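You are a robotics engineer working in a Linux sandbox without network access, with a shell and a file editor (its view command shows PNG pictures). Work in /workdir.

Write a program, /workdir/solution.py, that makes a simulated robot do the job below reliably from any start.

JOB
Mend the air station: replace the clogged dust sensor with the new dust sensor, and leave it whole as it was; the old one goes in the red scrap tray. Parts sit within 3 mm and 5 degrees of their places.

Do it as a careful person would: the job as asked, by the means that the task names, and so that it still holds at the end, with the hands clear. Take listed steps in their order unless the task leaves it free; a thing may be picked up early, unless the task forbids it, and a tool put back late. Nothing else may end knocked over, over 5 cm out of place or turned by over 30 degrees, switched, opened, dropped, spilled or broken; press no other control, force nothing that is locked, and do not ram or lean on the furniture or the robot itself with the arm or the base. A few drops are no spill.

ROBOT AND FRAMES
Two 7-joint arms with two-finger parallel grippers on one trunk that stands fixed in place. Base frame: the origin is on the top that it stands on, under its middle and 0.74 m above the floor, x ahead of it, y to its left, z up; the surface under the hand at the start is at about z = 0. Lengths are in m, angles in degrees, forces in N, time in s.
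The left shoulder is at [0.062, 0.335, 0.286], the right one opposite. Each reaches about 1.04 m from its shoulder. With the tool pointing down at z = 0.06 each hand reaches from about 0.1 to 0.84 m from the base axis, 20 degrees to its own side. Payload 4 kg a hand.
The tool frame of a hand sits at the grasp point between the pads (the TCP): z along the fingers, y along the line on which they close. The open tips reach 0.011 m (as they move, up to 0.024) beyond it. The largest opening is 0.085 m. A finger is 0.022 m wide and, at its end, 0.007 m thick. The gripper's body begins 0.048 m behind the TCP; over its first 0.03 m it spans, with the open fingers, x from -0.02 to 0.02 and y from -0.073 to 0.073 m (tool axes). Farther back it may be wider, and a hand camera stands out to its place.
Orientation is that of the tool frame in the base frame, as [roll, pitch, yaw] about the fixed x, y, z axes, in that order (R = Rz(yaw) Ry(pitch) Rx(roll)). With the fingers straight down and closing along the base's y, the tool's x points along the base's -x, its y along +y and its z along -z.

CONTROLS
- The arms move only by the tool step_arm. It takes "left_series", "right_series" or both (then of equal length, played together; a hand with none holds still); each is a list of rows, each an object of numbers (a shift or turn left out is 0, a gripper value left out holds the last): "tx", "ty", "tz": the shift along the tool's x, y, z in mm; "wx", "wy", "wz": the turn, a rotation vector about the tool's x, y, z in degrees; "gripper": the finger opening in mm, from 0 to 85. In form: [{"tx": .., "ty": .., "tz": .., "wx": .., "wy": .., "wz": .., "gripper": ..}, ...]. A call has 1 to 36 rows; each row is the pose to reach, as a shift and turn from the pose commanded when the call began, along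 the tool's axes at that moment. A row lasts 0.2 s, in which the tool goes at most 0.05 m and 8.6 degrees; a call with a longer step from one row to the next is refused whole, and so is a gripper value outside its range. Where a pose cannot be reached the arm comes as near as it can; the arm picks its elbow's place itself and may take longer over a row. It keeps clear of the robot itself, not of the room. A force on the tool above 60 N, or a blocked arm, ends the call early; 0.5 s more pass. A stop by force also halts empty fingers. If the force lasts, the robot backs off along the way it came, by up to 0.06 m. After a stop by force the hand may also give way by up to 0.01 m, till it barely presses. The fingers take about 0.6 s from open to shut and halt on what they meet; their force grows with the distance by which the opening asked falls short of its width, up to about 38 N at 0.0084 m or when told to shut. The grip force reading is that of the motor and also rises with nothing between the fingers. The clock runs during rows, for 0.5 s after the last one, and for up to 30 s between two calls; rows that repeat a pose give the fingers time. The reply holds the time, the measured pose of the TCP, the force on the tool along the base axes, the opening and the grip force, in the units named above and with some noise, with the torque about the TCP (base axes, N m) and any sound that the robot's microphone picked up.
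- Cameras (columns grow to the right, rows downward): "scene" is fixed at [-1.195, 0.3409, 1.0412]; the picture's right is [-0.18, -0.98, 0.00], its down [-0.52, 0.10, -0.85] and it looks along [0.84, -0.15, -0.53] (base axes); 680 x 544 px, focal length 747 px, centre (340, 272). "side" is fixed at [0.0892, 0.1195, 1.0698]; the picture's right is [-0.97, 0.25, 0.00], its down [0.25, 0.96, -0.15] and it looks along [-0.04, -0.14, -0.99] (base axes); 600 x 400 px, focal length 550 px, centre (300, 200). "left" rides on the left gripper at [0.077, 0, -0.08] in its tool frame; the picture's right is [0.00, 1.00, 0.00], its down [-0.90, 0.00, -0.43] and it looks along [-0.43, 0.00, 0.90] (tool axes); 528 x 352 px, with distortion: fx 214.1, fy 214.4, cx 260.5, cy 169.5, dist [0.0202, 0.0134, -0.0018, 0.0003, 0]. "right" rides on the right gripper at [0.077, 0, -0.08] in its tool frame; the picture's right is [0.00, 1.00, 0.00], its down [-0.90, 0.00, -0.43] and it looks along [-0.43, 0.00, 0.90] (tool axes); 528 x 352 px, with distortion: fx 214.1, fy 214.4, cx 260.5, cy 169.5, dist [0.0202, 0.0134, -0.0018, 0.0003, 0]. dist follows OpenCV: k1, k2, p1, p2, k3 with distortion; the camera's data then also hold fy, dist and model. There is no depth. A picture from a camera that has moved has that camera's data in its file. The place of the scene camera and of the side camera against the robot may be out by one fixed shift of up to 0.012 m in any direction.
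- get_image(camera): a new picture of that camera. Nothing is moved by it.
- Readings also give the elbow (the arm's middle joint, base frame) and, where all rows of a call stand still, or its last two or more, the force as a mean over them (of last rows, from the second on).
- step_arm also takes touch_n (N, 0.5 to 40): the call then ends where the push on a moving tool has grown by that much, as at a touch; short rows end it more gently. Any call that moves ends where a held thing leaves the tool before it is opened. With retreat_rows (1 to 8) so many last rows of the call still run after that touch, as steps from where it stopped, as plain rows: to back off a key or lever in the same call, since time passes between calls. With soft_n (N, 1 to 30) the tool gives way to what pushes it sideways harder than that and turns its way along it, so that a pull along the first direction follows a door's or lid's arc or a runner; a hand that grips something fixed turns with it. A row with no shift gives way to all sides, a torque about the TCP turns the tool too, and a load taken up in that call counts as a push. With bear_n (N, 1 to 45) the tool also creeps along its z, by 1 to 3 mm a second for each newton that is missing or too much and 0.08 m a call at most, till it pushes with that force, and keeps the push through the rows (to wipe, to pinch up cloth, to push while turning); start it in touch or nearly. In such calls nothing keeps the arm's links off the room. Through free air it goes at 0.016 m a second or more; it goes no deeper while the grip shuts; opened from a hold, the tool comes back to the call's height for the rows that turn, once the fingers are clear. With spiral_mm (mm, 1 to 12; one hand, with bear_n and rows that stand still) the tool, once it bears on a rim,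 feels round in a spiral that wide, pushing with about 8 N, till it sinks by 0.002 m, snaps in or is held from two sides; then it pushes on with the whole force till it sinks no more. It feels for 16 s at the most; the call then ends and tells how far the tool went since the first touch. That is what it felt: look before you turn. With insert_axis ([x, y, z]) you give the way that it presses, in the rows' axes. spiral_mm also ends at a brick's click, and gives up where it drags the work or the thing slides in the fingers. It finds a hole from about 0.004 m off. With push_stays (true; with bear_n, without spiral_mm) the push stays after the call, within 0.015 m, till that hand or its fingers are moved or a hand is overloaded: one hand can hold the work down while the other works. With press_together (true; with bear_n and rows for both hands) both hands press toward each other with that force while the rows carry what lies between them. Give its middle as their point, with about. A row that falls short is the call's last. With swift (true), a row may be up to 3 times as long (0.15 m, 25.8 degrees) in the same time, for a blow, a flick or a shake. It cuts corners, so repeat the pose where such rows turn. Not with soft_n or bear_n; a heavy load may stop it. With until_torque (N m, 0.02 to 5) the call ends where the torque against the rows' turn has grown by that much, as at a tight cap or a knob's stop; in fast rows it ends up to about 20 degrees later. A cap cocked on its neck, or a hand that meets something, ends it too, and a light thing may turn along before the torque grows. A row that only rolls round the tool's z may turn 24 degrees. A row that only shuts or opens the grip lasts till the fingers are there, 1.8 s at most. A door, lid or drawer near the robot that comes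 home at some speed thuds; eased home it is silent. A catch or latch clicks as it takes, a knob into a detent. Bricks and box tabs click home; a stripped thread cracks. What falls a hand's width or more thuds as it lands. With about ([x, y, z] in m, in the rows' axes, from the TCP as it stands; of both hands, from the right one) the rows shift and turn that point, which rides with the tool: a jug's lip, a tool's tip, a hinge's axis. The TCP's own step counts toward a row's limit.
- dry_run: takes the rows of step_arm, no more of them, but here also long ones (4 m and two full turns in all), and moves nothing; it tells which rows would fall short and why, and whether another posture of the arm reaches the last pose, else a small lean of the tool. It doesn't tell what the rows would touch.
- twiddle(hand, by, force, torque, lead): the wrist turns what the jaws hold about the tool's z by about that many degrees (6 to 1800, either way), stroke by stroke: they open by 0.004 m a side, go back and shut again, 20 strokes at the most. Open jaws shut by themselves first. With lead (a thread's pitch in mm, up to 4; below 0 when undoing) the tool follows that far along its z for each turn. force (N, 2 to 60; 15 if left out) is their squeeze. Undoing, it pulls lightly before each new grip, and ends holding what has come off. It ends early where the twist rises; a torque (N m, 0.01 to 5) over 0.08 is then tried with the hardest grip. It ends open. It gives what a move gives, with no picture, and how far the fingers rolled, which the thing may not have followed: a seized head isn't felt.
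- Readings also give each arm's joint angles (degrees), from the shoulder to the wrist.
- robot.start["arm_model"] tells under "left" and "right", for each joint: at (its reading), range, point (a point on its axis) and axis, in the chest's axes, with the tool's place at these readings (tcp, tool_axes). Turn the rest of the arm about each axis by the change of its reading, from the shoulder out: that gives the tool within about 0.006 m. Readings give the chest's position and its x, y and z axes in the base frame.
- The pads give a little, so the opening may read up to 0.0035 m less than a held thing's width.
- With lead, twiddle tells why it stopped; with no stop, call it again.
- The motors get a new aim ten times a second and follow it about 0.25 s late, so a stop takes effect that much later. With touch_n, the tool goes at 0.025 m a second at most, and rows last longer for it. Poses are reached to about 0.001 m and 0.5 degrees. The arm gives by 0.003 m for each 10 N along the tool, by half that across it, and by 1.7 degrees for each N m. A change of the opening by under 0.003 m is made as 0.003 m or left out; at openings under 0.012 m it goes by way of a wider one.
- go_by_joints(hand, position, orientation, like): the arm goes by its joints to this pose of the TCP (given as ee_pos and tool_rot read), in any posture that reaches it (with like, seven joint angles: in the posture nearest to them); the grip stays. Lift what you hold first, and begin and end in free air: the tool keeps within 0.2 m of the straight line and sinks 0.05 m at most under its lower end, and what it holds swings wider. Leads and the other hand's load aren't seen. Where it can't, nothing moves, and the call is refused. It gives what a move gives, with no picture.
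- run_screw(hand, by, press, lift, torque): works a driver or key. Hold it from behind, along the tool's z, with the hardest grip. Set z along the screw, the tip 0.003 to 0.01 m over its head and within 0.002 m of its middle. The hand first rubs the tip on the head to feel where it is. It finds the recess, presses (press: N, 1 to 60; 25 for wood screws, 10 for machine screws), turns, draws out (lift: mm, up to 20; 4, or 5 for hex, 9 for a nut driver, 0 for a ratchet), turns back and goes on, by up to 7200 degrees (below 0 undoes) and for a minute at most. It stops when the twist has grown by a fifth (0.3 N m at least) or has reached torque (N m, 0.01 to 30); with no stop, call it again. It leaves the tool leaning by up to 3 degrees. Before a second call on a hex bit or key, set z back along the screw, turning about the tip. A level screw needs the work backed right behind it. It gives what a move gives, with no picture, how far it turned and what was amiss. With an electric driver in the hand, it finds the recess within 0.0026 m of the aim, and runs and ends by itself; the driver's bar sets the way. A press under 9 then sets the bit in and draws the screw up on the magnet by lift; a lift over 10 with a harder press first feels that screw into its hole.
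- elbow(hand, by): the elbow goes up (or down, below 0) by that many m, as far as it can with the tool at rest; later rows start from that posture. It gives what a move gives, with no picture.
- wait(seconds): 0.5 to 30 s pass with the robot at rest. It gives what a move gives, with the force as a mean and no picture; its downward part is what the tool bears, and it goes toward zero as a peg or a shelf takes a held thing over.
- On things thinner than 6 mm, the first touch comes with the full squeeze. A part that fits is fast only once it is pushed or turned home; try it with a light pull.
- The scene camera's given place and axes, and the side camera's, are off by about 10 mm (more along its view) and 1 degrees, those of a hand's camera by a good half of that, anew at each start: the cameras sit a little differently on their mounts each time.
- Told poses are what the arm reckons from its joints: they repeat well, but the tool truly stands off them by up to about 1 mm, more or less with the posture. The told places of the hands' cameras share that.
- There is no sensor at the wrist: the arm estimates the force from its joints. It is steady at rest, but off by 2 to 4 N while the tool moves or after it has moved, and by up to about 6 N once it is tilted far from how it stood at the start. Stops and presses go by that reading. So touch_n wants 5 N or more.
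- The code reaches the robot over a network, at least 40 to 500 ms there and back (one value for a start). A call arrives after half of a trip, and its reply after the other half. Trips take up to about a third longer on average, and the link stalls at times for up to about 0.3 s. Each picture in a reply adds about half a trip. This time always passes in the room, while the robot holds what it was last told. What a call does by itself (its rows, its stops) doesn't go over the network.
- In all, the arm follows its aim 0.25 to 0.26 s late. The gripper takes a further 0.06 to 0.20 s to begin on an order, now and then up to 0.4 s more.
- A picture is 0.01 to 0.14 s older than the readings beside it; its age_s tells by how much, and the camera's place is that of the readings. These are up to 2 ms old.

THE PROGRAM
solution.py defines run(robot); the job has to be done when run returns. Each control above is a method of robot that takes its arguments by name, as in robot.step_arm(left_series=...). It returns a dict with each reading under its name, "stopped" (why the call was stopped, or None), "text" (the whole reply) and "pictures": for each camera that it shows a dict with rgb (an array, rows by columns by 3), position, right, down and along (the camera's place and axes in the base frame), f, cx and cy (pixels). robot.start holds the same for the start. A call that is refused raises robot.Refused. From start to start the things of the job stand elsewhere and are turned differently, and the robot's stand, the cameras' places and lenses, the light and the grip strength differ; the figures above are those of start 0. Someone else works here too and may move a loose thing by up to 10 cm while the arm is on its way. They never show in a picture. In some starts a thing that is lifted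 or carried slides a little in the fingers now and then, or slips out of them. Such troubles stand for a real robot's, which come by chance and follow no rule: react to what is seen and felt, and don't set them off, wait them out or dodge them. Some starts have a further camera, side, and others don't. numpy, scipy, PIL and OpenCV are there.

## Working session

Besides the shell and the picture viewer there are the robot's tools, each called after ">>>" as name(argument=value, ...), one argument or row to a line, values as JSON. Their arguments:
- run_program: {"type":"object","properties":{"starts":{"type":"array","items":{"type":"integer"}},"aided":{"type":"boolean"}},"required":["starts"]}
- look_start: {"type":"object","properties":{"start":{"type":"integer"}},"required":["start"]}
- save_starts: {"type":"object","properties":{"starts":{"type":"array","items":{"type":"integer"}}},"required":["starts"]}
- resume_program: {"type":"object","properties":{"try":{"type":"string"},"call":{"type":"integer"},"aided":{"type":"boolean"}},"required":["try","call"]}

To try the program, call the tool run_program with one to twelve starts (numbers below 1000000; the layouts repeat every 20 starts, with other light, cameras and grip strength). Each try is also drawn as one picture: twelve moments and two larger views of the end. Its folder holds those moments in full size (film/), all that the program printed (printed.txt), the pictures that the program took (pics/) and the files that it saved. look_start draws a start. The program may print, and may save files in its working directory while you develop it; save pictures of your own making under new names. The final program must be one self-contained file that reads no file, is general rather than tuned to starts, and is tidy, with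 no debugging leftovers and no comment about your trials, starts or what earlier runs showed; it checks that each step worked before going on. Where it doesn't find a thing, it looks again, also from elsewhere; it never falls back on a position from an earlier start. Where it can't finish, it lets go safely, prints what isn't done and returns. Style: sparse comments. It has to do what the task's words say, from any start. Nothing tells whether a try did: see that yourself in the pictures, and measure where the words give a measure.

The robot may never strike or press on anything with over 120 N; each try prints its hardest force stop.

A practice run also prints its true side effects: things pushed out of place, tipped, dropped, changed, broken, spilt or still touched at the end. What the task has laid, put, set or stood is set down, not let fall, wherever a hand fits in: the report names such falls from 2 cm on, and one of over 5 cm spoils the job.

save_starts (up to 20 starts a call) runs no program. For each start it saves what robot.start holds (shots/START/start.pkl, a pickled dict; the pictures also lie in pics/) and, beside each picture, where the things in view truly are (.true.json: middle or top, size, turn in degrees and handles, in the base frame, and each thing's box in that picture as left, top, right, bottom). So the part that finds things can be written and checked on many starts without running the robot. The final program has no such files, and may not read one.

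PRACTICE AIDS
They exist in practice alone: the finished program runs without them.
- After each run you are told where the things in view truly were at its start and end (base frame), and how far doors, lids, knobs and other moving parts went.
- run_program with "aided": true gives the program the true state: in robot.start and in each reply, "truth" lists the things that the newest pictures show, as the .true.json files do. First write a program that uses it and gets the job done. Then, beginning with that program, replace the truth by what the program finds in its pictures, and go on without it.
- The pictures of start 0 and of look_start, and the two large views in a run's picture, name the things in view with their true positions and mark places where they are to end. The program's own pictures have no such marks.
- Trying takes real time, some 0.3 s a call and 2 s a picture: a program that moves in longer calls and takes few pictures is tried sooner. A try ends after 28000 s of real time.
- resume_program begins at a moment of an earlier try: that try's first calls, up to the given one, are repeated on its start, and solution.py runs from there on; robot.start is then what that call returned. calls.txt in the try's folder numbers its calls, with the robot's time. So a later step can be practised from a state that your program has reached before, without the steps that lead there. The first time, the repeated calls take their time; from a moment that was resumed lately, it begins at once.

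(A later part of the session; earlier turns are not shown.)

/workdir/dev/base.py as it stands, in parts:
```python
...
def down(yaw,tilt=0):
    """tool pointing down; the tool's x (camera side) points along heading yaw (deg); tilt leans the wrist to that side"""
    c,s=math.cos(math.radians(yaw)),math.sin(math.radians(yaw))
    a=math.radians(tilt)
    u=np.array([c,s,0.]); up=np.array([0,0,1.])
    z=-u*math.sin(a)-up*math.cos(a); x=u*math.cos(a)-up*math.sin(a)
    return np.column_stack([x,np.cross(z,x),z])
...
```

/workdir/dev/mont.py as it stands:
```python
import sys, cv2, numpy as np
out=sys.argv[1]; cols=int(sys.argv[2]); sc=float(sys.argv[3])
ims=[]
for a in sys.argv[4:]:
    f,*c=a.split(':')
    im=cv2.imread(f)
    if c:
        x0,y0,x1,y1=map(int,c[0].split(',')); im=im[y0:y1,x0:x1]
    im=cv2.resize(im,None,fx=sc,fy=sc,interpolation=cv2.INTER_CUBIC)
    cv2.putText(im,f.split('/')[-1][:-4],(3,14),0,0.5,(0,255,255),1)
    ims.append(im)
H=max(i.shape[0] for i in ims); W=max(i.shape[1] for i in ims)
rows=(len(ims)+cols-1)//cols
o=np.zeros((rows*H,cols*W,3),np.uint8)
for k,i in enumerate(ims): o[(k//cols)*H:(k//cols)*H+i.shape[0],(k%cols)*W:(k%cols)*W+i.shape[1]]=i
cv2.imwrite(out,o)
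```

View /workdir/pics/m.png

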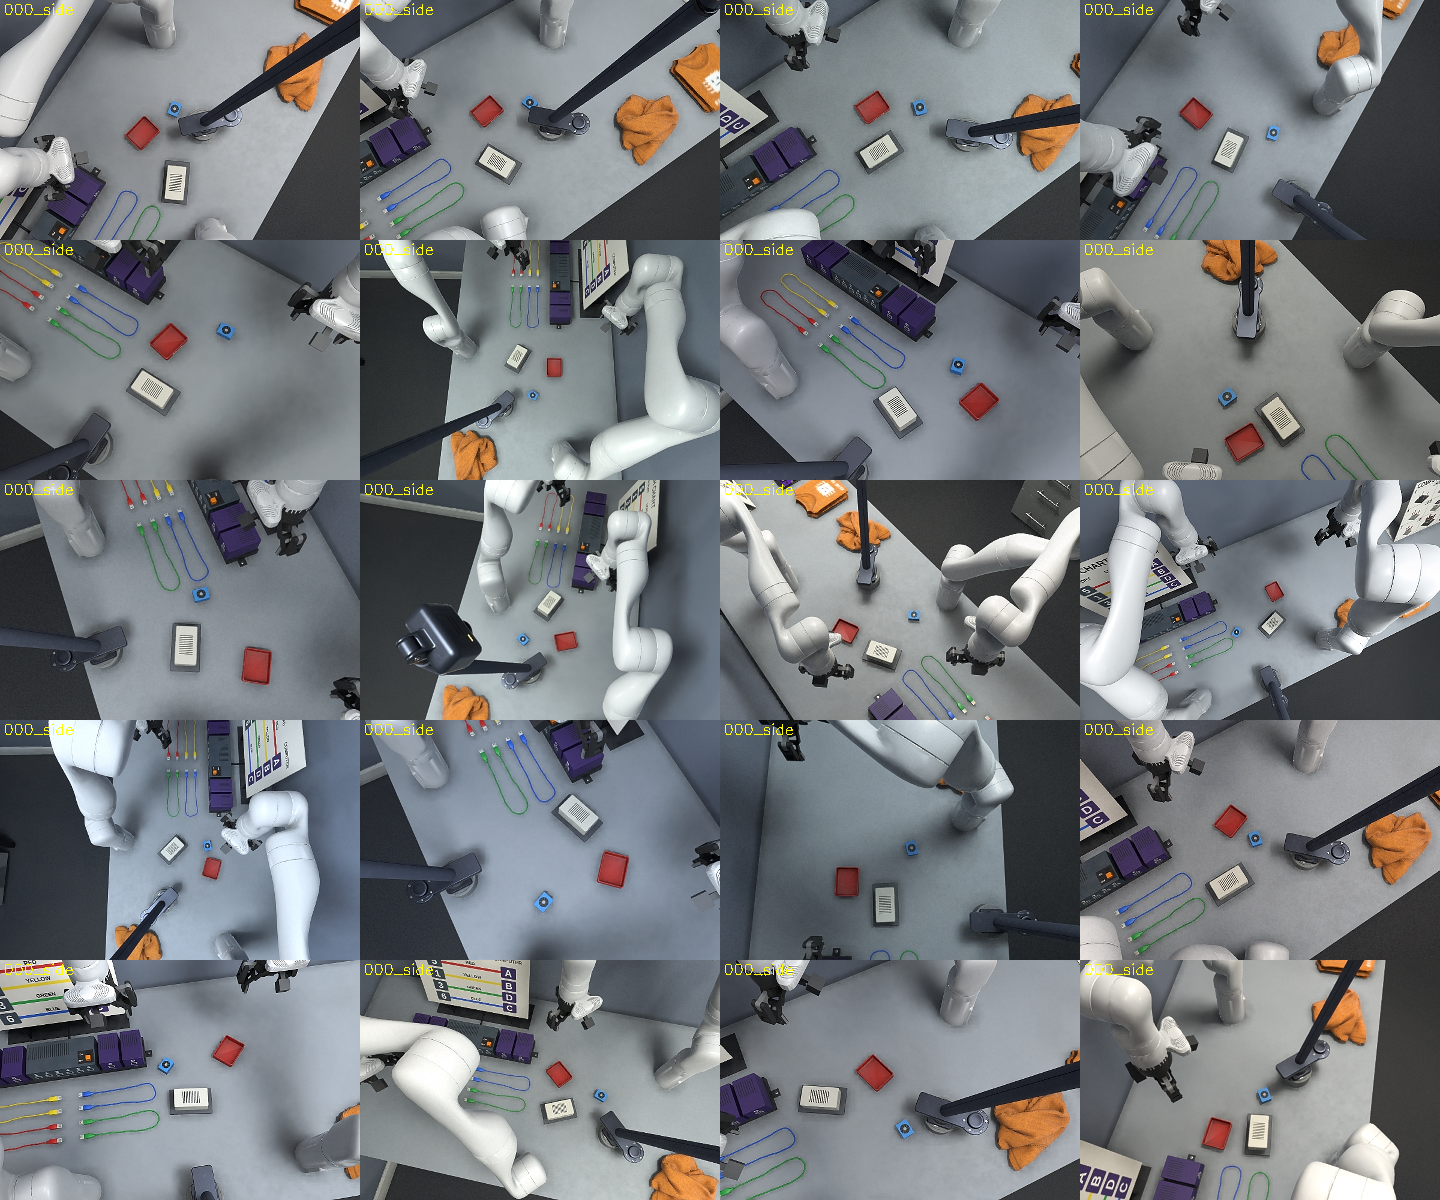

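```bash
cd /workdir && for d in runs/0*; do echo $d: $(ls $d/*.pkl 2>/dev/null | xargs -n1 basename 2>/dev/null | tr '\n' ' '); done
```

```text
runs/002_start4: a1.pkl a2.pkl a3.pkl a4.pkl a5.pkl a6.pkl a7.pkl a8.pkl a9.pkl d5.pkl d9.pkl s5.pkl s9.pkl
runs/003_start4: h1.pkl h2.pkl h3.pkl
runs/004_start14: a1.pkl a2.pkl h1.pkl h2.pkl h3.pkl h4.pkl h5.pkl h6.pkl s1.pkl s2.pkl s3.pkl s4.pkl
runs/005_start14: a0.pkl a1.pkl a2.pkl a3.pkl a4.pkl a5.pkl h1.pkl h2.pkl s1.pkl
runs/006_start14: a0.pkl a1.pkl a2.pkl
runs/007_start14: a0.pkl a1.pkl a2.pkl
runs/008_start14: a0.pkl a1.pkl a2.pkl a3.pkl b0.pkl
runs/009_start14: a0.pkl a1.pkl a2.pkl a3.pkl n0.pkl n1.pkl t0.pkl t1.pkl
runs/010_start14:
runs/011_start14: g0.pkl g1.pkl g2.pkl
runs/012_start14: a0.pkl a1.pkl
runs/013_start14:
```

```bash
cd /workdir && python dev/mont.py pics/m.png 3 1.0 runs/002_start4/a{1,3,5}.png runs/005_start14/a{0,2,4}.png runs/008_start14/a{0,2}.png runs/008_start14/b0.png runs/009_start14/{a1,n0,t0}.png
```

```text
(no output)
```

View /workdir/pics/m.png

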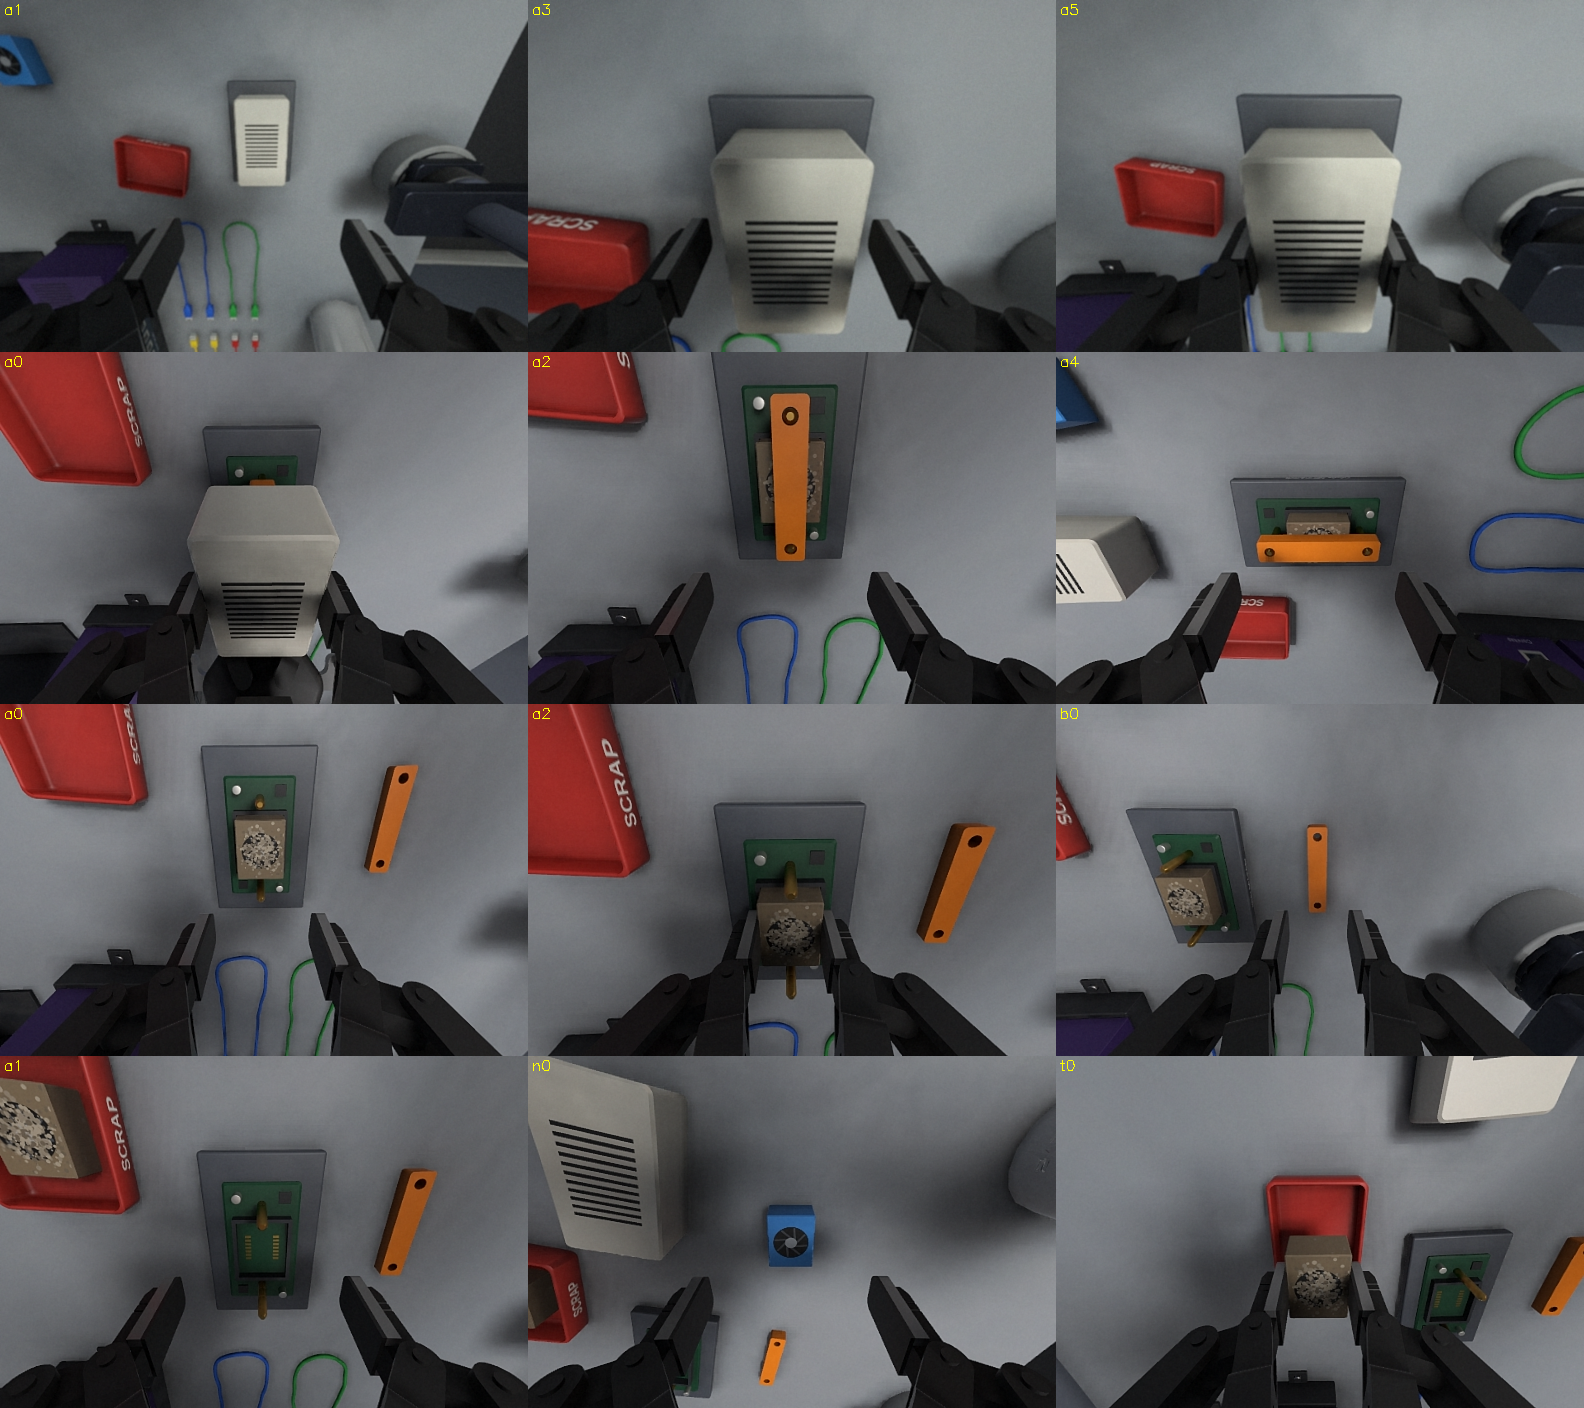

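```bash
mkdir -p /workdir/src && cd /workdir && cat > src/a_geometry.py <<'E'
"""Mend the air station: swap the clogged dust sensor for the new one and close it up again."""
import itertools
import math

import cv2
import numpy as np
from scipy.ndimage import distance_transform_edt, map_coordinates
from scipy.optimize import least_squares
from scipy.spatial.transform import Rotation

HANDS = ("left", "right")
OTHER = {"left": "right", "right": "left"}
LABEL = {"base": "station", "hood": "hood", "bar": "clamp bar", "old": "clogged sensor",
         "new": "new sensor", "tray": "scrap tray"}

# Every thing's frame is at the middle of its box, x along its length.
SIZE = {"base": np.array([.132, .080, .012]), "hood": np.array([.101, .057, .040]),
        "bar": np.array([.082, .016, .010]), "old": np.array([.044, .034, .022]),
        "new": np.array([.044, .034, .022]), "tray": np.array([.090, .072, .022])}
SEAT = {"hood": .026, "bar": .036, "old": .020, "new": .020}
TIP_HEIGHT = {"hood": .016, "bar": .0016, "old": .009, "new": .009}
POST_X, POST_TOP, TRAY_FLOOR = .033, .048, .004

SHOULDER = {"left": np.array([.06, .33, .2858]), "right": np.array([.06, -.33, .2858])}
JOINT_SIGN = {"left": np.array([-1, 1, 1, 1, 1, 1, 1]), "right": np.array([1, 1, -1, 1, -1, 1, -1])}
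UPPER_ARM, FOREARM, WRIST = .4208, .3143, .3095
BARRED = 100.


# ---------------------------------------------------------------- geometry

def frame(x=0., y=0., z=0., yaw=0.):
    c, s = math.cos(math.radians(yaw)), math.sin(math.radians(yaw))
    return np.array([[c, -s, 0, x], [s, c, 0, y], [0, 0, 1, z], [0, 0, 0, 1.]])


def pointing_down(heading, lean=0.):
    """Fingers down, the camera toward the heading and the wrist leaning that way."""
    c, s = math.cos(math.radians(lean)), math.sin(math.radians(lean))
    return frame(yaw=heading) @ np.array([[c, 0, -s, 0], [0, -1, 0, 0], [-s, 0, -c, 0], [0, 0, 0, 1.]])


def motion(vector):
    """The transform of a shift and a rotation vector."""
    pose = np.eye(4)
    pose[:3, :3] = cv2.Rodrigues(np.array(vector[3:], float))[0]
    pose[:3, 3] = vector[:3]
    return pose


def offset(a, b):
    """Shift and rotation vector that lead from a to b, in a's axes."""
    step = np.linalg.inv(a) @ b
    return np.r_[step[:3, 3], Rotation.from_matrix(step[:3, :3]).as_rotvec()]


def place(pose, points):
    return points @ np.swapaxes(pose[..., :3, :3], -1, -2) + pose[..., None, :3, 3]


def raised(pose, height):
    return frame(z=height) @ pose


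def yaw_of(pose):
    return math.degrees(math.atan2(pose[1, 0], pose[0, 0]))


def tilt_of(pose):
    return math.degrees(math.acos(np.clip(pose[2, 2], -1, 1)))


def wrap(angle, period=360.):
    return (angle + period / 2) % period - period / 2


def apart(a, b):
    return float(np.linalg.norm(a[:2, 3] - b[:2, 3]))


def corners(size):
    return np.array(list(itertools.product((-.5, .5), repeat=3))) * size


def half_height(name, pose):
    return float(np.abs(pose[2, :3]) @ SIZE[name]) / 2


def box_distance(points, pose, size):
    out = np.abs((points - pose[:3, 3]) @ pose[:3, :3]) - np.asarray(size) / 2
    return np.linalg.norm(np.maximum(out, 0), axis=-1) + np.minimum(out.max(-1), 0)


def solids_of(name, pose):
    """The boxes that a thing is made of."""
    if name == "base":
        parts = [((0, 0, 0), SIZE[name]), ((0, 0, .0075), (.094, .050, .003)), ((0, 0, .012), (.052, .042, .006))]
        parts += [((s * POST_X, 0, .024), (.006, .006, .036)) for s in (-1, 1)]
    elif name == "tray":
        parts = [((s * .0425, 0, 0), (.005, .072, .022)) for s in (-1, 1)]
        parts += [((0, s * .0335, 0), (.090, .005, .022)) for s in (-1, 1)]
    else:
        parts = [((0, 0, 0), SIZE[name])]
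    return [(pose @ frame(*centre), np.array(size)) for centre, size in parts]


# ---------------------------------------------------------------- the robot's shape

def tip_depth(opening):
    """How far the finger tips reach beyond the TCP."""
    return math.sqrt(.057 ** 2 - (opening / 2 - .0052) ** 2) - .0321


def hand_spheres(opening):
    """Rows of x, y, z, radius and the clearance wanted, in the tool frame."""
    tip, half = 1000 * tip_depth(opening), 500 * opening
    rows = []
    for s in (-1, 1):
        rows += [(x, s * (half + y), tip, 0, 4) for x in (-11, 11) for y in (0, 7)]
        rows += [(x, s * (half + 3.5), tip - z, 3.5, 4) for x in (-7.5, 7.5) for z in (5, 14, 23, 33)]
        rows += [(x, s * (half + 7), tip - z, 6, 4) for x in (-5, 5) for z in (25, 37)]
        rows += [(0, s * (half + 14), tip - 55, 16, 6)]
        rows += [(0, s * (42 + .35 * half), z, 19, 10) for z in (-62, -85)]
        rows += [(0, s * 20, -69, 22, 8), (0, s * 20, -92, 24, 10), (55, s * 20, -155, 32, 15)]
    rows += [(-40, 0, -103, 24, 12), (83, 0, -100, 22, 15), (52, 0, -108, 20, 12)]
    rows += [(0, 0, z, 42, 15) for z in (-120, -155)] + [(0, 0, z, 48, 25) for z in (-200, -255, -310)]
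    return np.array(rows) / 1000


def load_spheres(name, in_hand):
    """Points over the underside and the top rim of a held thing."""
    size = SIZE[name]
    grid = [np.linspace(-s / 2, s / 2, math.ceil(s / .022) + 1) for s in size]
    points = place(in_hand, np.array(list(itertools.product(*grid))))
    return np.c_[points, np.zeros(len(points)), np.full(len(points), .012)]


def posture(hand, tools):
    """Joint angles, elbow and shoulder-to-wrist span for tool poses, with the elbow straight up."""
    span = tools[:, :3, 3] - WRIST * tools[:, :3, 2] - SHOULDER[hand]
    reach = np.linalg.norm(span, axis=1)
    swing = np.arctan2(span[:, 1], span[:, 0])
    bend = np.arccos(np.clip((reach ** 2 - UPPER_ARM ** 2 - FOREARM ** 2) / (2 * UPPER_ARM * FOREARM), -1, 1))
    lean = np.arccos(span[:, 2] / reach) - np.arctan2(FOREARM * np.sin(bend), UPPER_ARM + FOREARM * np.cos(bend))

    def link(angle):
        return np.stack([np.sin(angle) * np.cos(swing), np.sin(angle) * np.sin(swing), np.cos(angle)], 1)

    across = np.stack([-np.sin(swing), np.cos(swing), 0 * swing], 1)
    axes = np.stack([link(lean + bend + np.pi / 2), across, link(lean + bend)], 1)
    m = axes @ (tools[:, :3, :3] * [-1, -1, 1])
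    side = np.where(m[:, 0, 2] < -.05 * np.abs(m[:, 1, 2]), -1, 1)
    joints = np.stack([swing, lean, 0 * swing, bend, np.arctan2(side * m[:, 1, 2], side * m[:, 0, 2]),
                       side * np.arccos(np.clip(m[:, 2, 2], -1, 1)),
                       np.arctan2(side * m[:, 2, 1], -side * m[:, 2, 0])], 1)
    return np.degrees(joints) * JOINT_SIGN[hand], SHOULDER[hand] + UPPER_ARM * link(lean), reach


def arm_spheres(hand, tools, shape, elbows):
    """Centres, radii and wanted clearances of the hand's shape and the arm's links, for each tool pose."""
    wrists = (tools[:, :3, 3] - WRIST * tools[:, :3, 2])[:, None]
    elbows = elbows[:, None]
    share = np.linspace(.2, 1, 5)[:, None]
    links = [wrists + share * (elbows - wrists), elbows + share[:4] * (SHOULDER[hand] - elbows)]
    centres = np.concatenate([place(tools, shape[:, :3])] + links, 1)
    return centres, np.r_[shape[:, 3], np.full(9, .055)], np.r_[shape[:, 4], np.full(9, .03)]


def trunk_distance(hand, points):
    """Distance to the mast and to the other arm's column."""
    def column(centre, radius, height):
        out = np.linalg.norm(points[..., :2] - centre[:2], axis=-1) - radius
        over = points[..., 2] - height
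        return np.hypot(np.maximum(out, 0), np.maximum(over, 0)) + np.minimum(np.maximum(out, over), 0)

    foot, along = np.array([0, 0, .115]), np.array([-.26, 0, .966])
    run = np.maximum((points - foot) @ along, 0)[..., None]
    pole = np.linalg.norm(points - foot - run * along, axis=-1) - .024
    plate = box_distance(points, frame(-.025, 0, .1025), (.19, .058, .027))
    return np.minimum.reduce([pole, plate, column(np.zeros(2), .056, .045), column(np.zeros(2), .045, .09),
                              column(SHOULDER[OTHER[hand]], .055, .34)])


def crowding(gap, wanted):
    """Cost of clearances (last axis) that fall short of what is wanted."""
    short = np.clip(1 - gap / wanted, 0, None).max(-1)
    return 3 * short ** 2 + BARRED * np.clip((short - .8) * 10, 0, None)


def overshoot(value, easy, limit):
    part = np.clip((value - easy) / (limit - easy), 0, None)
    return 2 * part ** 2 + BARRED * np.clip((part - 1) * 10, 0, None)
E
cat > src/b_plan.py <<'E'


# ---------------------------------------------------------------- planning

class Room:
    """What is known to stand where, and what a pose of an arm costs among it."""
    CELL, ORIGIN, CELLS = .005, np.array([-.15, -.5]), (180, 200)
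    CLUTTER_HEIGHT = .095
    BEARINGS = np.array([(math.cos(a), math.sin(a)) for a in np.radians(np.arange(0, 360, 15))])

    def __init__(self, free_points):
        self.pose = {}
        self.free_points = np.array(free_points)[:, :2]
        self.bare = np.zeros(self.CELLS, bool)
        self.covered = np.zeros(self.CELLS, bool)
        self.to_bulky = np.ones(self.CELLS)
        self.to_unknown = np.zeros(self.CELLS)
        self.visited = []

    def cell_points(self):
        cells = np.stack(np.indices(self.CELLS), -1) * self.CELL + self.ORIGIN
        return np.dstack([cells, np.zeros(self.CELLS)])

    def note_table(self, bare, covered):
        self.bare |= bare
        self.covered |= covered
        disc = cv2.getStructuringElement(cv2.MORPH_ELLIPSE, (7, 7))
        bulky = cv2.morphologyEx((self.covered & ~self.bare).astype(np.uint8), cv2.MORPH_OPEN, disc)
        self.to_bulky = distance_transform_edt(bulky == 0) * self.CELL
        self.to_unknown = distance_transform_edt(self.bare) * self.CELL

    def lookup(self, grid, points):
        index = np.rint((points[..., :2] - self.ORIGIN) / self.CELL).astype(int)
        return grid[np.clip(index[..., 0], 0, self.CELLS[0] - 1), np.clip(index[..., 1], 0, self.CELLS[1] - 1)]

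    def solids(self, without=()):
        return [s for name, pose in self.pose.items() if name not in without for s in solids_of(name, pose)]

    def bounds(self):
        """How far open air reaches in each bearing: round the shoulders, the work and where the arms stood."""
        roomy = np.array([s[:2] for s in SHOULDER.values()] + self.visited)
        return np.maximum((roomy @ self.BEARINGS.T).max(0) + .14, (self.free_points @ self.BEARINGS.T).max(0) + .04)

    def cost(self, hand, tools, shape, solids, other_arm=None):
        tools = np.asarray(tools)
        joints, elbows, reach = posture(hand, tools)
        cost = overshoot(-reach, -.29, -.254) + overshoot(reach, .68, .725)
        for joint, easy, limit in ((1, 100, 120), (4, 60, 130), (5, 100, 113), (6, 95, 155)):
            cost += overshoot(np.abs(joints[:, joint]), easy, limit)
        ok = np.flatnonzero(cost < 5 * BARRED)
        if not len(ok):
            return cost
        centres, radii, wanted = arm_spheres(hand, tools[ok], shape, elbows[ok])
        gap = trunk_distance(hand, centres) - radii
        own = np.linalg.norm(centres[:, :len(shape), :2] - SHOULDER[hand][:2], axis=-1) - .055 - shape[:, 3]
        extra = crowding(gap, np.maximum(wanted, .012)) + crowding(own, .02)
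        height = centres[..., 2] - radii
        gap = np.where(radii > .004, height, 1.)
        low = height < .09
        for pose, size in solids:
            gap[low] = np.minimum(gap[low], box_distance(centres[low], pose, size) - (radii + 0 * gap)[low])
        extra += crowding(gap, wanted)
        clutter = np.maximum(self.lookup(self.to_bulky, centres) - radii, height - self.CLUTTER_HEIGHT)
        extra += np.minimum(2 * np.clip(1 - clutter / .015, 0, None).max(1) ** 2, 20)
        beyond = ((centres[..., :2] @ self.BEARINGS.T - self.bounds()).max(-1) + radii).max(1)
        extra += (np.clip(beyond, 0, None) / .03) ** 2
        if other_arm is not None:
            extra += crowding(arms_gap(centres, radii, *other_arm), .03)
        cost[ok] += extra
        return cost


def arms_gap(centres, radii, other_centres, other_radii):
    """Clearance of each of an arm's spheres from the nearest sphere of the other arm."""
    flat = centres.reshape(-1, 3)
    squares = (flat ** 2).sum(1)[:, None] + (other_centres ** 2).sum(1) - 2 * flat @ other_centres.T
    return (np.sqrt(np.maximum(squares, 0)) - other_radii).min(1).reshape(centres.shape[:-1]) - radii


def heading_and_lean(tool):
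    """The tool's orientation as a turn about the vertical followed by a lean (a rotation vector)."""
    axis = np.cross([0, 0, -1], tool[:3, 2])
    lean = axis / max(np.linalg.norm(axis), 1e-9) * math.acos(np.clip(-tool[2, 2], -1, 1))
    return yaw_of(motion(np.r_[0, 0, 0, -lean]) @ tool), lean


def line(start, goal, step, turn=None):
    """Poses after start up to goal on a straight line, turning about the vertical by turn."""
    (heading, lean), (last_heading, last_lean) = heading_and_lean(start), heading_and_lean(goal)
    turn = wrap(last_heading - heading) if turn is None else turn
    shift = goal[:3, 3] - start[:3, 3]
    angle = abs(turn) + math.degrees(np.linalg.norm(last_lean - lean))
    count = max(1, math.ceil(max(np.linalg.norm(shift) / step, angle / 7)))
    return [motion(np.r_[start[:3, 3] + a * shift, lean + a * (last_lean - lean)]) @ pointing_down(heading + a * turn)
            for a in np.arange(1, count + 1) / count]


def route(room, hand, start, goal, shape, solids, other_arm, lowest):
    """The cheapest way found from start to goal: up, across (round a corner if need be) and down."""
    turn = wrap(heading_and_lean(goal)[0] - heading_and_lean(start)[0])
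    turns = [turn] + ([turn - math.copysign(360, turn)] if abs(turn) > 45 else [])
    middle = (start[:2, 3] + goal[:2, 3]) / 2
    detours = [None] + [middle + r * b for r in (.07, .14, .22) for b in room.BEARINGS[::3]]
    options = []
    for angle, rise, via in itertools.product(turns, (0, .02, .04, .07, .12, .2), detours):
        way = 0 if via is None else sum(np.linalg.norm(via - p[:2, 3]) for p in (start, goal)) - apart(start, goal)
        options.append((abs(angle) / 400 + 12 * rise + 5 * way + .1 * (via is not None), angle, rise, via))
    ends = room.cost(hand, [start, goal], shape, solids, other_arm).max()
    best = (np.inf, None, None)
    for effort, angle, rise, via in sorted(options, key=lambda o: o[0])[:220]:
        if effort + ends >= best[0]:
            break
        first, last = (raised(p, max(0, lowest + rise - p[2, 3])) for p in (start, goal))
        across = line(first, last, .02 if via is None else .012, angle)
        if via is not None:
            for pose, a in zip(across, np.arange(1, len(across) + 1) / len(across)):
                pose[:2, 3] += math.sin(math.pi * a) * (via - middle)
            if len(across) < 12 * np.linalg.norm(via - middle) / .1:
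                continue
        legs = [line(start, first, .02)] * bool(first[2, 3] > start[2, 3]) + [across]
        legs += [line(last, goal, .02)] * bool(last[2, 3] > goal[2, 3])
        worst = room.cost(hand, sum(legs, []), shape, solids, other_arm).max()
        if effort + max(worst, ends) < best[0]:
            best = (effort + max(worst, ends), legs, worst < max(BARRED, ends + 5))
    return best[1] if best[2] else None


class Grasp:
    """A hand, its pose in the thing's frame, and the width between the pads."""

    def __init__(self, hand, name, tool, width, cost=0.):
        self.hand, self.name, self.tool, self.width, self.cost = hand, name, tool, width, cost
        self.approach = min(width + .016, .085)
        self.release = width + .010


def top_grasp(name, heading, lean, along=0.):
    """The tool's pose in an upright thing's frame, with the lowest corner of the tips at their height."""
    width = SIZE[name][1 if heading % 180 == 0 else 0]
    tool = pointing_down(heading, lean)
    tips = place(tool, np.array([[x, 0, tip_depth(width)] for x in (-.011, .011)]))
    pad = place(tool, np.array([[0, 0, tip_depth(width) - .007]]))[0]
    return frame(along - pad[0], -pad[1], TIP_HEIGHT[name] - SIZE[name][2] / 2 - tips[:, 2].min()) @ tool, width


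def view_poses(tool, target):
    """Poses turned like tool from which the hand's camera looks down on target, with their costs."""
    heading = np.r_[tool[:2, 0] / np.linalg.norm(tool[:2, 0]), 0]
    camera = place(tool, np.array([[.077, 0, -.08]]))[0]
    lean = math.degrees(math.asin(-tool[2, 0]))
    poses, costs = [], []
    for rise, slant in itertools.product((.05, .07, .10, .14), (-8, 2, 12, 22)):
        drop = camera[2] + rise - target[2]
        wanted = target + heading * drop * math.tan(math.radians(lean + slant))
        poses.append(frame(*(wanted - camera)[:2], rise) @ tool)
        costs.append(12 * (rise - .05) + ((slant - 2) / 16) ** 2)
    return np.array(poses), np.array(costs)


def station_cost(room, hand, name, tools, poses, opening, looking=True):
    """What it costs to come down to these tool poses, with a look at the thing's poses from above."""
    shape, solids = hand_spheres(opening), room.solids(without=[name])
    tools = np.array(tools)
    cost = np.max([room.cost(hand, frame(z=z) @ tools, shape, solids) for z in (0, .02, .05)], 0)
    for i in np.flatnonzero(cost < BARRED) if looking else ():
        views, effort = view_poses(tools[i], poses[i][:3, 3])
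        cost[i] += .5 * (room.cost(hand, views, shape, solids) + effort).min()
    return cost


def grasps(room, name, headings=(0, 180)):
    """The ways to take an upright thing from above."""
    pose, found = room.pose[name], []
    options = [(lean, *top_grasp(name, heading, lean)) for heading in headings
               for lean in (0, -8, 8, -16, 16, -24, 24, -32, 32) if name != "bar" or abs(lean) < 30]
    for hand, (lean, tool, width) in itertools.product(HANDS, options):
        grasp = Grasp(hand, name, tool, width, (lean / 14) ** 2)
        grasp.cost += station_cost(room, hand, name, [pose @ tool], [pose], grasp.approach)[0]
        found.append(grasp)
    return sorted((g for g in found if g.cost < BARRED), key=lambda g: g.cost)


def best_goal(room, grasp, goals):
    """The cheapest of the goal poses for a thing in this grasp, as (cost, goal)."""
    cost = station_cost(room, grasp.hand, grasp.name, [g @ grasp.tool for g in goals], goals, grasp.release)
    cost += [abs(wrap(yaw_of(g) - yaw_of(room.pose[grasp.name]))) / 300 for g in goals]
    return cost.min(), goals[cost.argmin()]


def parking_spots(room, name, near):
    """Poses on bare table for a thing, roomiest and nearest first, with their costs."""
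    size, turn = SIZE[name], yaw_of(room.pose[name])
    outline = load_spheres(name, np.eye(4))[:, :3]
    spots = np.array([frame(x, y, size[2] / 2, turn + yaw) for x in np.arange(.10, .52, .02)
                      for y in np.arange(-.30, .31, .02) for yaw in (0, -40, 40, 90, -90)])
    points = place(spots, outline)
    cost = crowding(room.lookup(room.to_unknown, points), .03) + crowding(trunk_distance("left", points), .09)
    for other, pose in room.pose.items():
        if other != name:
            cost += crowding(box_distance(points, pose, SIZE[other]), .075 if "hood" in (name, other) else .05)
    cost += 5 * np.linalg.norm(spots[:, :2, 3] - near[:2, 3], axis=1)
    cost += np.abs(wrap(np.degrees(np.arctan2(spots[:, 1, 0], spots[:, 0, 0])) - turn)) / 200
    order = [i for i in np.argsort(cost)[:400] if cost[i] < BARRED]
    return spots[order], cost[order]


def best_spot(room, grasp, near):
    spots, cost = parking_spots(room, grasp.name, near)
    if not len(spots):
        return np.inf, None
    cost = cost + 2 * station_cost(room, grasp.hand, grasp.name, spots @ grasp.tool, spots, grasp.approach, False)
    few = np.argsort(cost)[:12]
    cost = cost[few] + station_cost(room, grasp.hand, grasp.name, spots[few] @ grasp.tool, spots[few], grasp.approach)
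    return cost.min(), spots[few[cost.argmin()]]


def hold_downs():
    """Ways to press on the base plate's ledge, in its frame, as (tool, opening, point pressed on)."""
    options = []
    ledge = [(x * sx, y * sy) for x, y in ((.059, .012), (.059, .033), (.054, .035), (.04, .0355), (.025, .0355))
             for sx in (-1, 1) for sy in (-1, 1)]
    ways = [(.068, (s * x, 0), 90 - 90 * s) for s in (-1, 1) for x in (.042, .052)]
    ways += [(0., point, bearing) for point in ledge for bearing in range(0, 360, 15)]
    for (opening, point, bearing), lean, side in itertools.product(ways, (18, 28, 38, 48), (1, -1)):
        tool = pointing_down(bearing + 90 - 90 * side, side * lean)
        edge = place(tool, np.array([[side * .011, 0, tip_depth(opening)]]))[0]
        options.append((frame(*(np.r_[point, .006] - edge)) @ tool, opening, np.array(point)))
    return options


def plan_opening(room):
    """Pairs of a grasp on the hood and a hold on the base by the other hand, cheapest first."""
    base, hood = room.pose["base"], room.pose["hood"]
    holds, plans = hold_downs(), []
    for holder in HANDS:
        pulls = []
        for heading, lean, along in itertools.product((0, 180), range(-30, 31, 10), (0, -.012, .012, -.024, .024)):
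            tool, width = top_grasp("hood", heading, lean, along)
            grasp = Grasp(OTHER[holder], "hood", tool, width, (lean / 22) ** 2 + (along / .022) ** 2)
            grasp.cost += station_cost(room, grasp.hand, "hood", [hood @ tool], [hood], grasp.approach, False)[0]
            if grasp.cost < BARRED:
                pulls.append((grasp, (np.linalg.inv(base) @ hood @ frame(along))[:2, 3]))
        for opening in {h[1] for h in holds}:
            chosen = [h for h in holds if h[1] == opening]
            tools, points = base @ np.array([h[0] for h in chosen]), np.array([h[2] for h in chosen])
            shape = hand_spheres(opening)
            cost = np.max([room.cost(holder, frame(z=z) @ tools, shape, room.solids(["base"])) for z in (0, .02, .05)], 0)
            cost += (np.degrees(np.arccos(-tools[:, 2, 2])) / 40) ** 2
            keep = [i for i in np.argsort(cost)[:400] if cost[i] < BARRED]
            if not keep:
                continue
            centres, radii, _ = arm_spheres(holder, tools[keep], shape, posture(holder, tools[keep])[1])
            for grasp, middle in pulls:
                pulling = np.array([hood @ grasp.tool, raised(hood @ grasp.tool, .02)])
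                theirs, their_radii, _ = arm_spheres(grasp.hand, pulling, hand_spheres(grasp.width + .006),
                                                     posture(grasp.hand, pulling)[1])
                big, their_big = radii > .005, their_radii > .005
                gap = arms_gap(centres[:, big], radii[big], theirs[:, their_big].reshape(-1, 3),
                               np.tile(their_radii[their_big], 2))
                lever = np.linalg.norm(points[keep] - middle, axis=1)
                total = grasp.cost + cost[keep] + 2 * crowding(gap, np.where(radii[big] > .04, .03, .016))
                total += (lever / .05) ** 2
                plans += [(total[i], grasp, chosen[keep[i]]) for i in np.argsort(total)[:2] if total[i] < BARRED]
    return sorted(plans, key=lambda plan: plan[0])
E
cat > dev/world.py <<'E'
import json,pickle,numpy as np,sys,types
def load(*files):
    m=types.ModuleType('m'); src=''.join(open('/workdir/src/'+f).read() for f in files)
    open('/tmp/_m.py','w').write(src); exec(compile(src,'/tmp/_m.py','exec'),m.__dict__); return m
NAMES={'air station base':'base','air station hood':'hood','clamp bar':'bar','clogged dust sensor':'old','new dust sensor':'new','scrap tray':'tray'}
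def truth(s):
    T={}
    for c in ('scene','side','left','right'):
        for t in json.load(open(f'/workdir/shots/{s}/pics/000_{c}.true.json'))['things']: T[t['name']]=t
    return T,pickle.load(open(f'/workdir/shots/{s}/start.pkl','rb'))
def room_of(M,s):
    T,d=truth(s)
    r=M.Room([d[h+k] for h in M.HANDS for k in ('_ee_pos','_elbow')])
    for k,n in NAMES.items():
        if k in T: r.pose[n]=M.frame(*T[k]['centre'],T[k]['yaw'])
    r.pose['base'][2,3]=.006
    r.visited=[r.pose[n][:2,3] for n in ('base','new','tray')]
    sw=np.array(T['orange power switch']['centre']); A=s not in (3,4,6,8,11,13,14,16)
    yaw=45 if A else 90
    u=np.array([np.cos(np.radians(yaw)),np.sin(np.radians(yaw)),0]); n=np.array([u[1],-u[0],0])
    panel=(M.frame(*(sw+u*.09)[:2],.045,yaw),np.array([.56,.11,.09]))
    ch=T['patch chart']; chart=(M.frame(*ch['centre'],ch['yaw']),np.array(ch['size']))
    wall=(n,(sw@n)+.264)
    P=r.cell_points(); P[...,2]=.01
    cov=(M.box_distance(P,*panel)<0)|(M.box_distance(P,*chart)<0)|(P@n>wall[1])
    leads=M.box_distance(P,M.frame(*(sw+u*.1-n*.15)[:2],.01,yaw),(.56,.17,.02))<0
    r.note_table(~cov&~leads,cov)
    return r,dict(panel=panel,chart=chart,wall=wall),d
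def envgap(M,env,hand,tools,op):
    tools=np.array(tools)
    c,r,_=M.arm_spheres(hand,tools,M.hand_spheres(op),M.posture(hand,tools)[1])
    return [round(float(v),3) for v in ((M.box_distance(c,*env['panel'])-r).min(),(M.box_distance(c,*env['chart'])-r).min(),(env['wall'][1]-c@env['wall'][0]-r).min())]
E
cat > dev/t_open.py <<'E'
import sys,time; sys.path.insert(0,'dev')
from world import *
M=load('a_geometry.py','b_plan.py')
for s in range(20):
    r,env,d=room_of(M,s); t=time.time()
    P=M.plan_opening(r)
    if not P: print(s,'NONE'); continue
    c,g,(tool,op,pt)=P[0]
    H=r.pose['base']@tool; G=r.pose['hood']@g.tool
    print(s,'%.1fs'%(time.time()-t),len(P),'cost %.1f'%c,g.hand,'g%.1f'%g.cost,'lean',round(180-M.tilt_of(G)),'off',g.tool[0,3].round(3),'| op',op,pt,'lean',round(180-M.tilt_of(H)),'camlow',H[2,0]<0,'az',round(np.degrees(np.arctan2(-tool[1,2],-tool[0,2]))),envgap(M,env,M.OTHER[g.hand],[H],op),envgap(M,env,g.hand,[G],.07))
E
python dev/t_open.py
```

```text
0 1.4s 65 cost 4.9 right g1.1 lean 20 off -0.008 | op 0.0 [-0.059 -0.033] lean 48 camlow True az 135 [0.103, 0.25, 0.353] [0.108, 0.307, 0.152]
1 1.5s 190 cost 2.8 left g0.8 lean 20 off -0.004 | op 0.068 [0.052 0.   ] lean 28 camlow True az 0 [0.215, 0.417, 0.176] [0.065, 0.228, 0.313]Traceback (most recent call last):
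  File "/workdir/dev/t_open.py", line 5, in <module>
    r,env,d=room_of(M,s); t=time.time()
            ~~~~~~~^^^^^
  File "/workdir/dev/world.py", line 22, in room_of
    ch=T['patch chart']; chart=(M.frame(*ch['centre'],ch['yaw']),np.array(ch['size']))
       ~^^^^^^^^^^^^^^^
KeyError: 'patch chart'
```

```bash
cd /workdir && python - <<'E'
import re
s=open('dev/world.py').read()
s=s.replace("""ch=T['patch chart']; chart=(M.frame(*ch['centre'],ch['yaw']),np.array(ch['size']))""","""chart=(M.frame(*(sw+u*.086+n*.202)[:2],.187,yaw),np.array([.42,.125,.374]))""")
open('dev/world.py','w').write(s)
E
python dev/t_open.py
```

```text
0 1.4s 65 cost 4.9 right g1.1 lean 20 off -0.008 | op 0.0 [-0.059 -0.033] lean 48 camlow True az 135 [0.103, 0.249, 0.353] [0.108, 0.307, 0.152]
1 1.4s 190 cost 2.8 left g0.8 lean 20 off -0.004 | op 0.068 [0.052 0.   ] lean 28 camlow True az 0 [0.215, 0.418, 0.176] [0.065, 0.228, 0.313]
2 1.8s 328 cost 2.4 right g0.8 lean 20 off -0.004 | op 0.068 [0.052 0.   ] lean 28 camlow True az 0 [0.176, 0.328, 0.318] [0.052, 0.227, 0.188]
3 1.5s 207 cost 4.1 left g0.0 lean 0 off 0.0 | op 0.0 [-0.059  0.033] lean 48 camlow True az -135 [0.099, 0.299, 0.405] [0.108, 0.297, 0.373]
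4 1.4s 139 cost 4.6 right g0.0 lean 0 off 0.0 | op 0.0 [0.059 0.033] lean 48 camlow True az 90 [0.146, 0.197, 0.172] [0.166, 0.348, 0.421]
5 1.4s 357 cost 2.4 right g0.8 lean 20 off 0.004 | op 0.068 [-0.052  0.   ] lean 28 camlow True az 180 [0.016, 0.178, 0.297] [0.182, 0.356, 0.203]
6 1.4s 170 cost 3.8 right g0.5 lean 10 off 0.01 | op 0.0 [0.059 0.033] lean 48 camlow True az -45 [0.198, 0.396, 0.461] [0.135, 0.309, 0.421]
7 1.5s 381 cost 2.2 right g0.2 lean 10 off -0.002 | op 0.068 [0.042 0.   ] lean 38 camlow True az 0 [0.148, 0.307, 0.319] [0.054, 0.225, 0.188]
8 1.7s 160 cost 4.0 right g0.5 lean 10 off 0.01 | op 0.0 [0.059 0.033] lean 48 camlow True az -45 [0.264, 0.447, 0.466] [0.139, 0.327, 0.409]
9 1.7s 266 cost 2.9 left g0.8 lean 10 off -0.014 | op 0.068 [0.042 0.   ] lean 38 camlow True az 0 [0.126, 0.291, 0.119] [0.022, 0.167, 0.277]
10 2.1s 282 cost 3.2 right g1.1 lean 20 off -0.008 | op 0.068 [-0.042  0.   ] lean 48 camlow True az 180 [0.006, 0.208, 0.321] [0.057, 0.203, 0.178]
11 1.8s 180 cost 3.0 left g1.1 lean 20 off 0.008 | op 0.068 [0.042 0.   ] lean 48 camlow True az 0 [0.239, 0.405, 0.262] [0.182, 0.358, 0.398]
12 1.6s 226 cost 2.4 right g0.8 lean 20 off 0.004 | op 0.068 [-0.052  0.   ] lean 28 camlow True az 180 [0.018, 0.166, 0.274] [0.2, 0.38, 0.208]
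13 2.2s 329 cost 2.5 left g1.0 lean 20 off -0.004 | op 0.068 [0.052 0.   ] lean 28 camlow True az 0 [0.096, 0.218, 0.212] [0.023, 0.167, 0.262]
14 2.0s 301 cost 4.0 right g1.2 lean 20 off 0.016 | op 0.068 [-0.052  0.   ] lean 18 camlow True az 180 [0.043, 0.219, 0.314] [0.132, 0.289, 0.307]
15 2.0s 273 cost 2.7 right g1.1 lean 20 off 0.004 | op 0.068 [-0.052  0.   ] lean 28 camlow True az 180 [0.061, 0.263, 0.38] [0.119, 0.309, 0.198]
16 1.8s 246 cost 4.3 left g1.0 lean 10 off 0.01 | op 0.0 [ 0.059 -0.033] lean 48 camlow True az 45 [0.169, 0.341, 0.262] [0.081, 0.254, 0.35]
17 1.7s 95 cost 4.5 right g1.1 lean 20 off -0.008 | op 0.0 [-0.059 -0.033] lean 48 camlow True az 135 [0.078, 0.243, 0.367] [0.122, 0.308, 0.194]
18 2.0s 499 cost 2.3 right g0.2 lean 10 off -0.002 | op 0.068 [0.052 0.   ] lean 38 camlow True az 0 [0.124, 0.278, 0.292] [0.024, 0.137, 0.177]
19 1.9s 233 cost 2.9 right g1.1 lean 20 off -0.008 | op 0.068 [-0.042  0.   ] lean 48 camlow True az 180 [0.047, 0.249, 0.365] [0.1, 0.281, 0.193]
```

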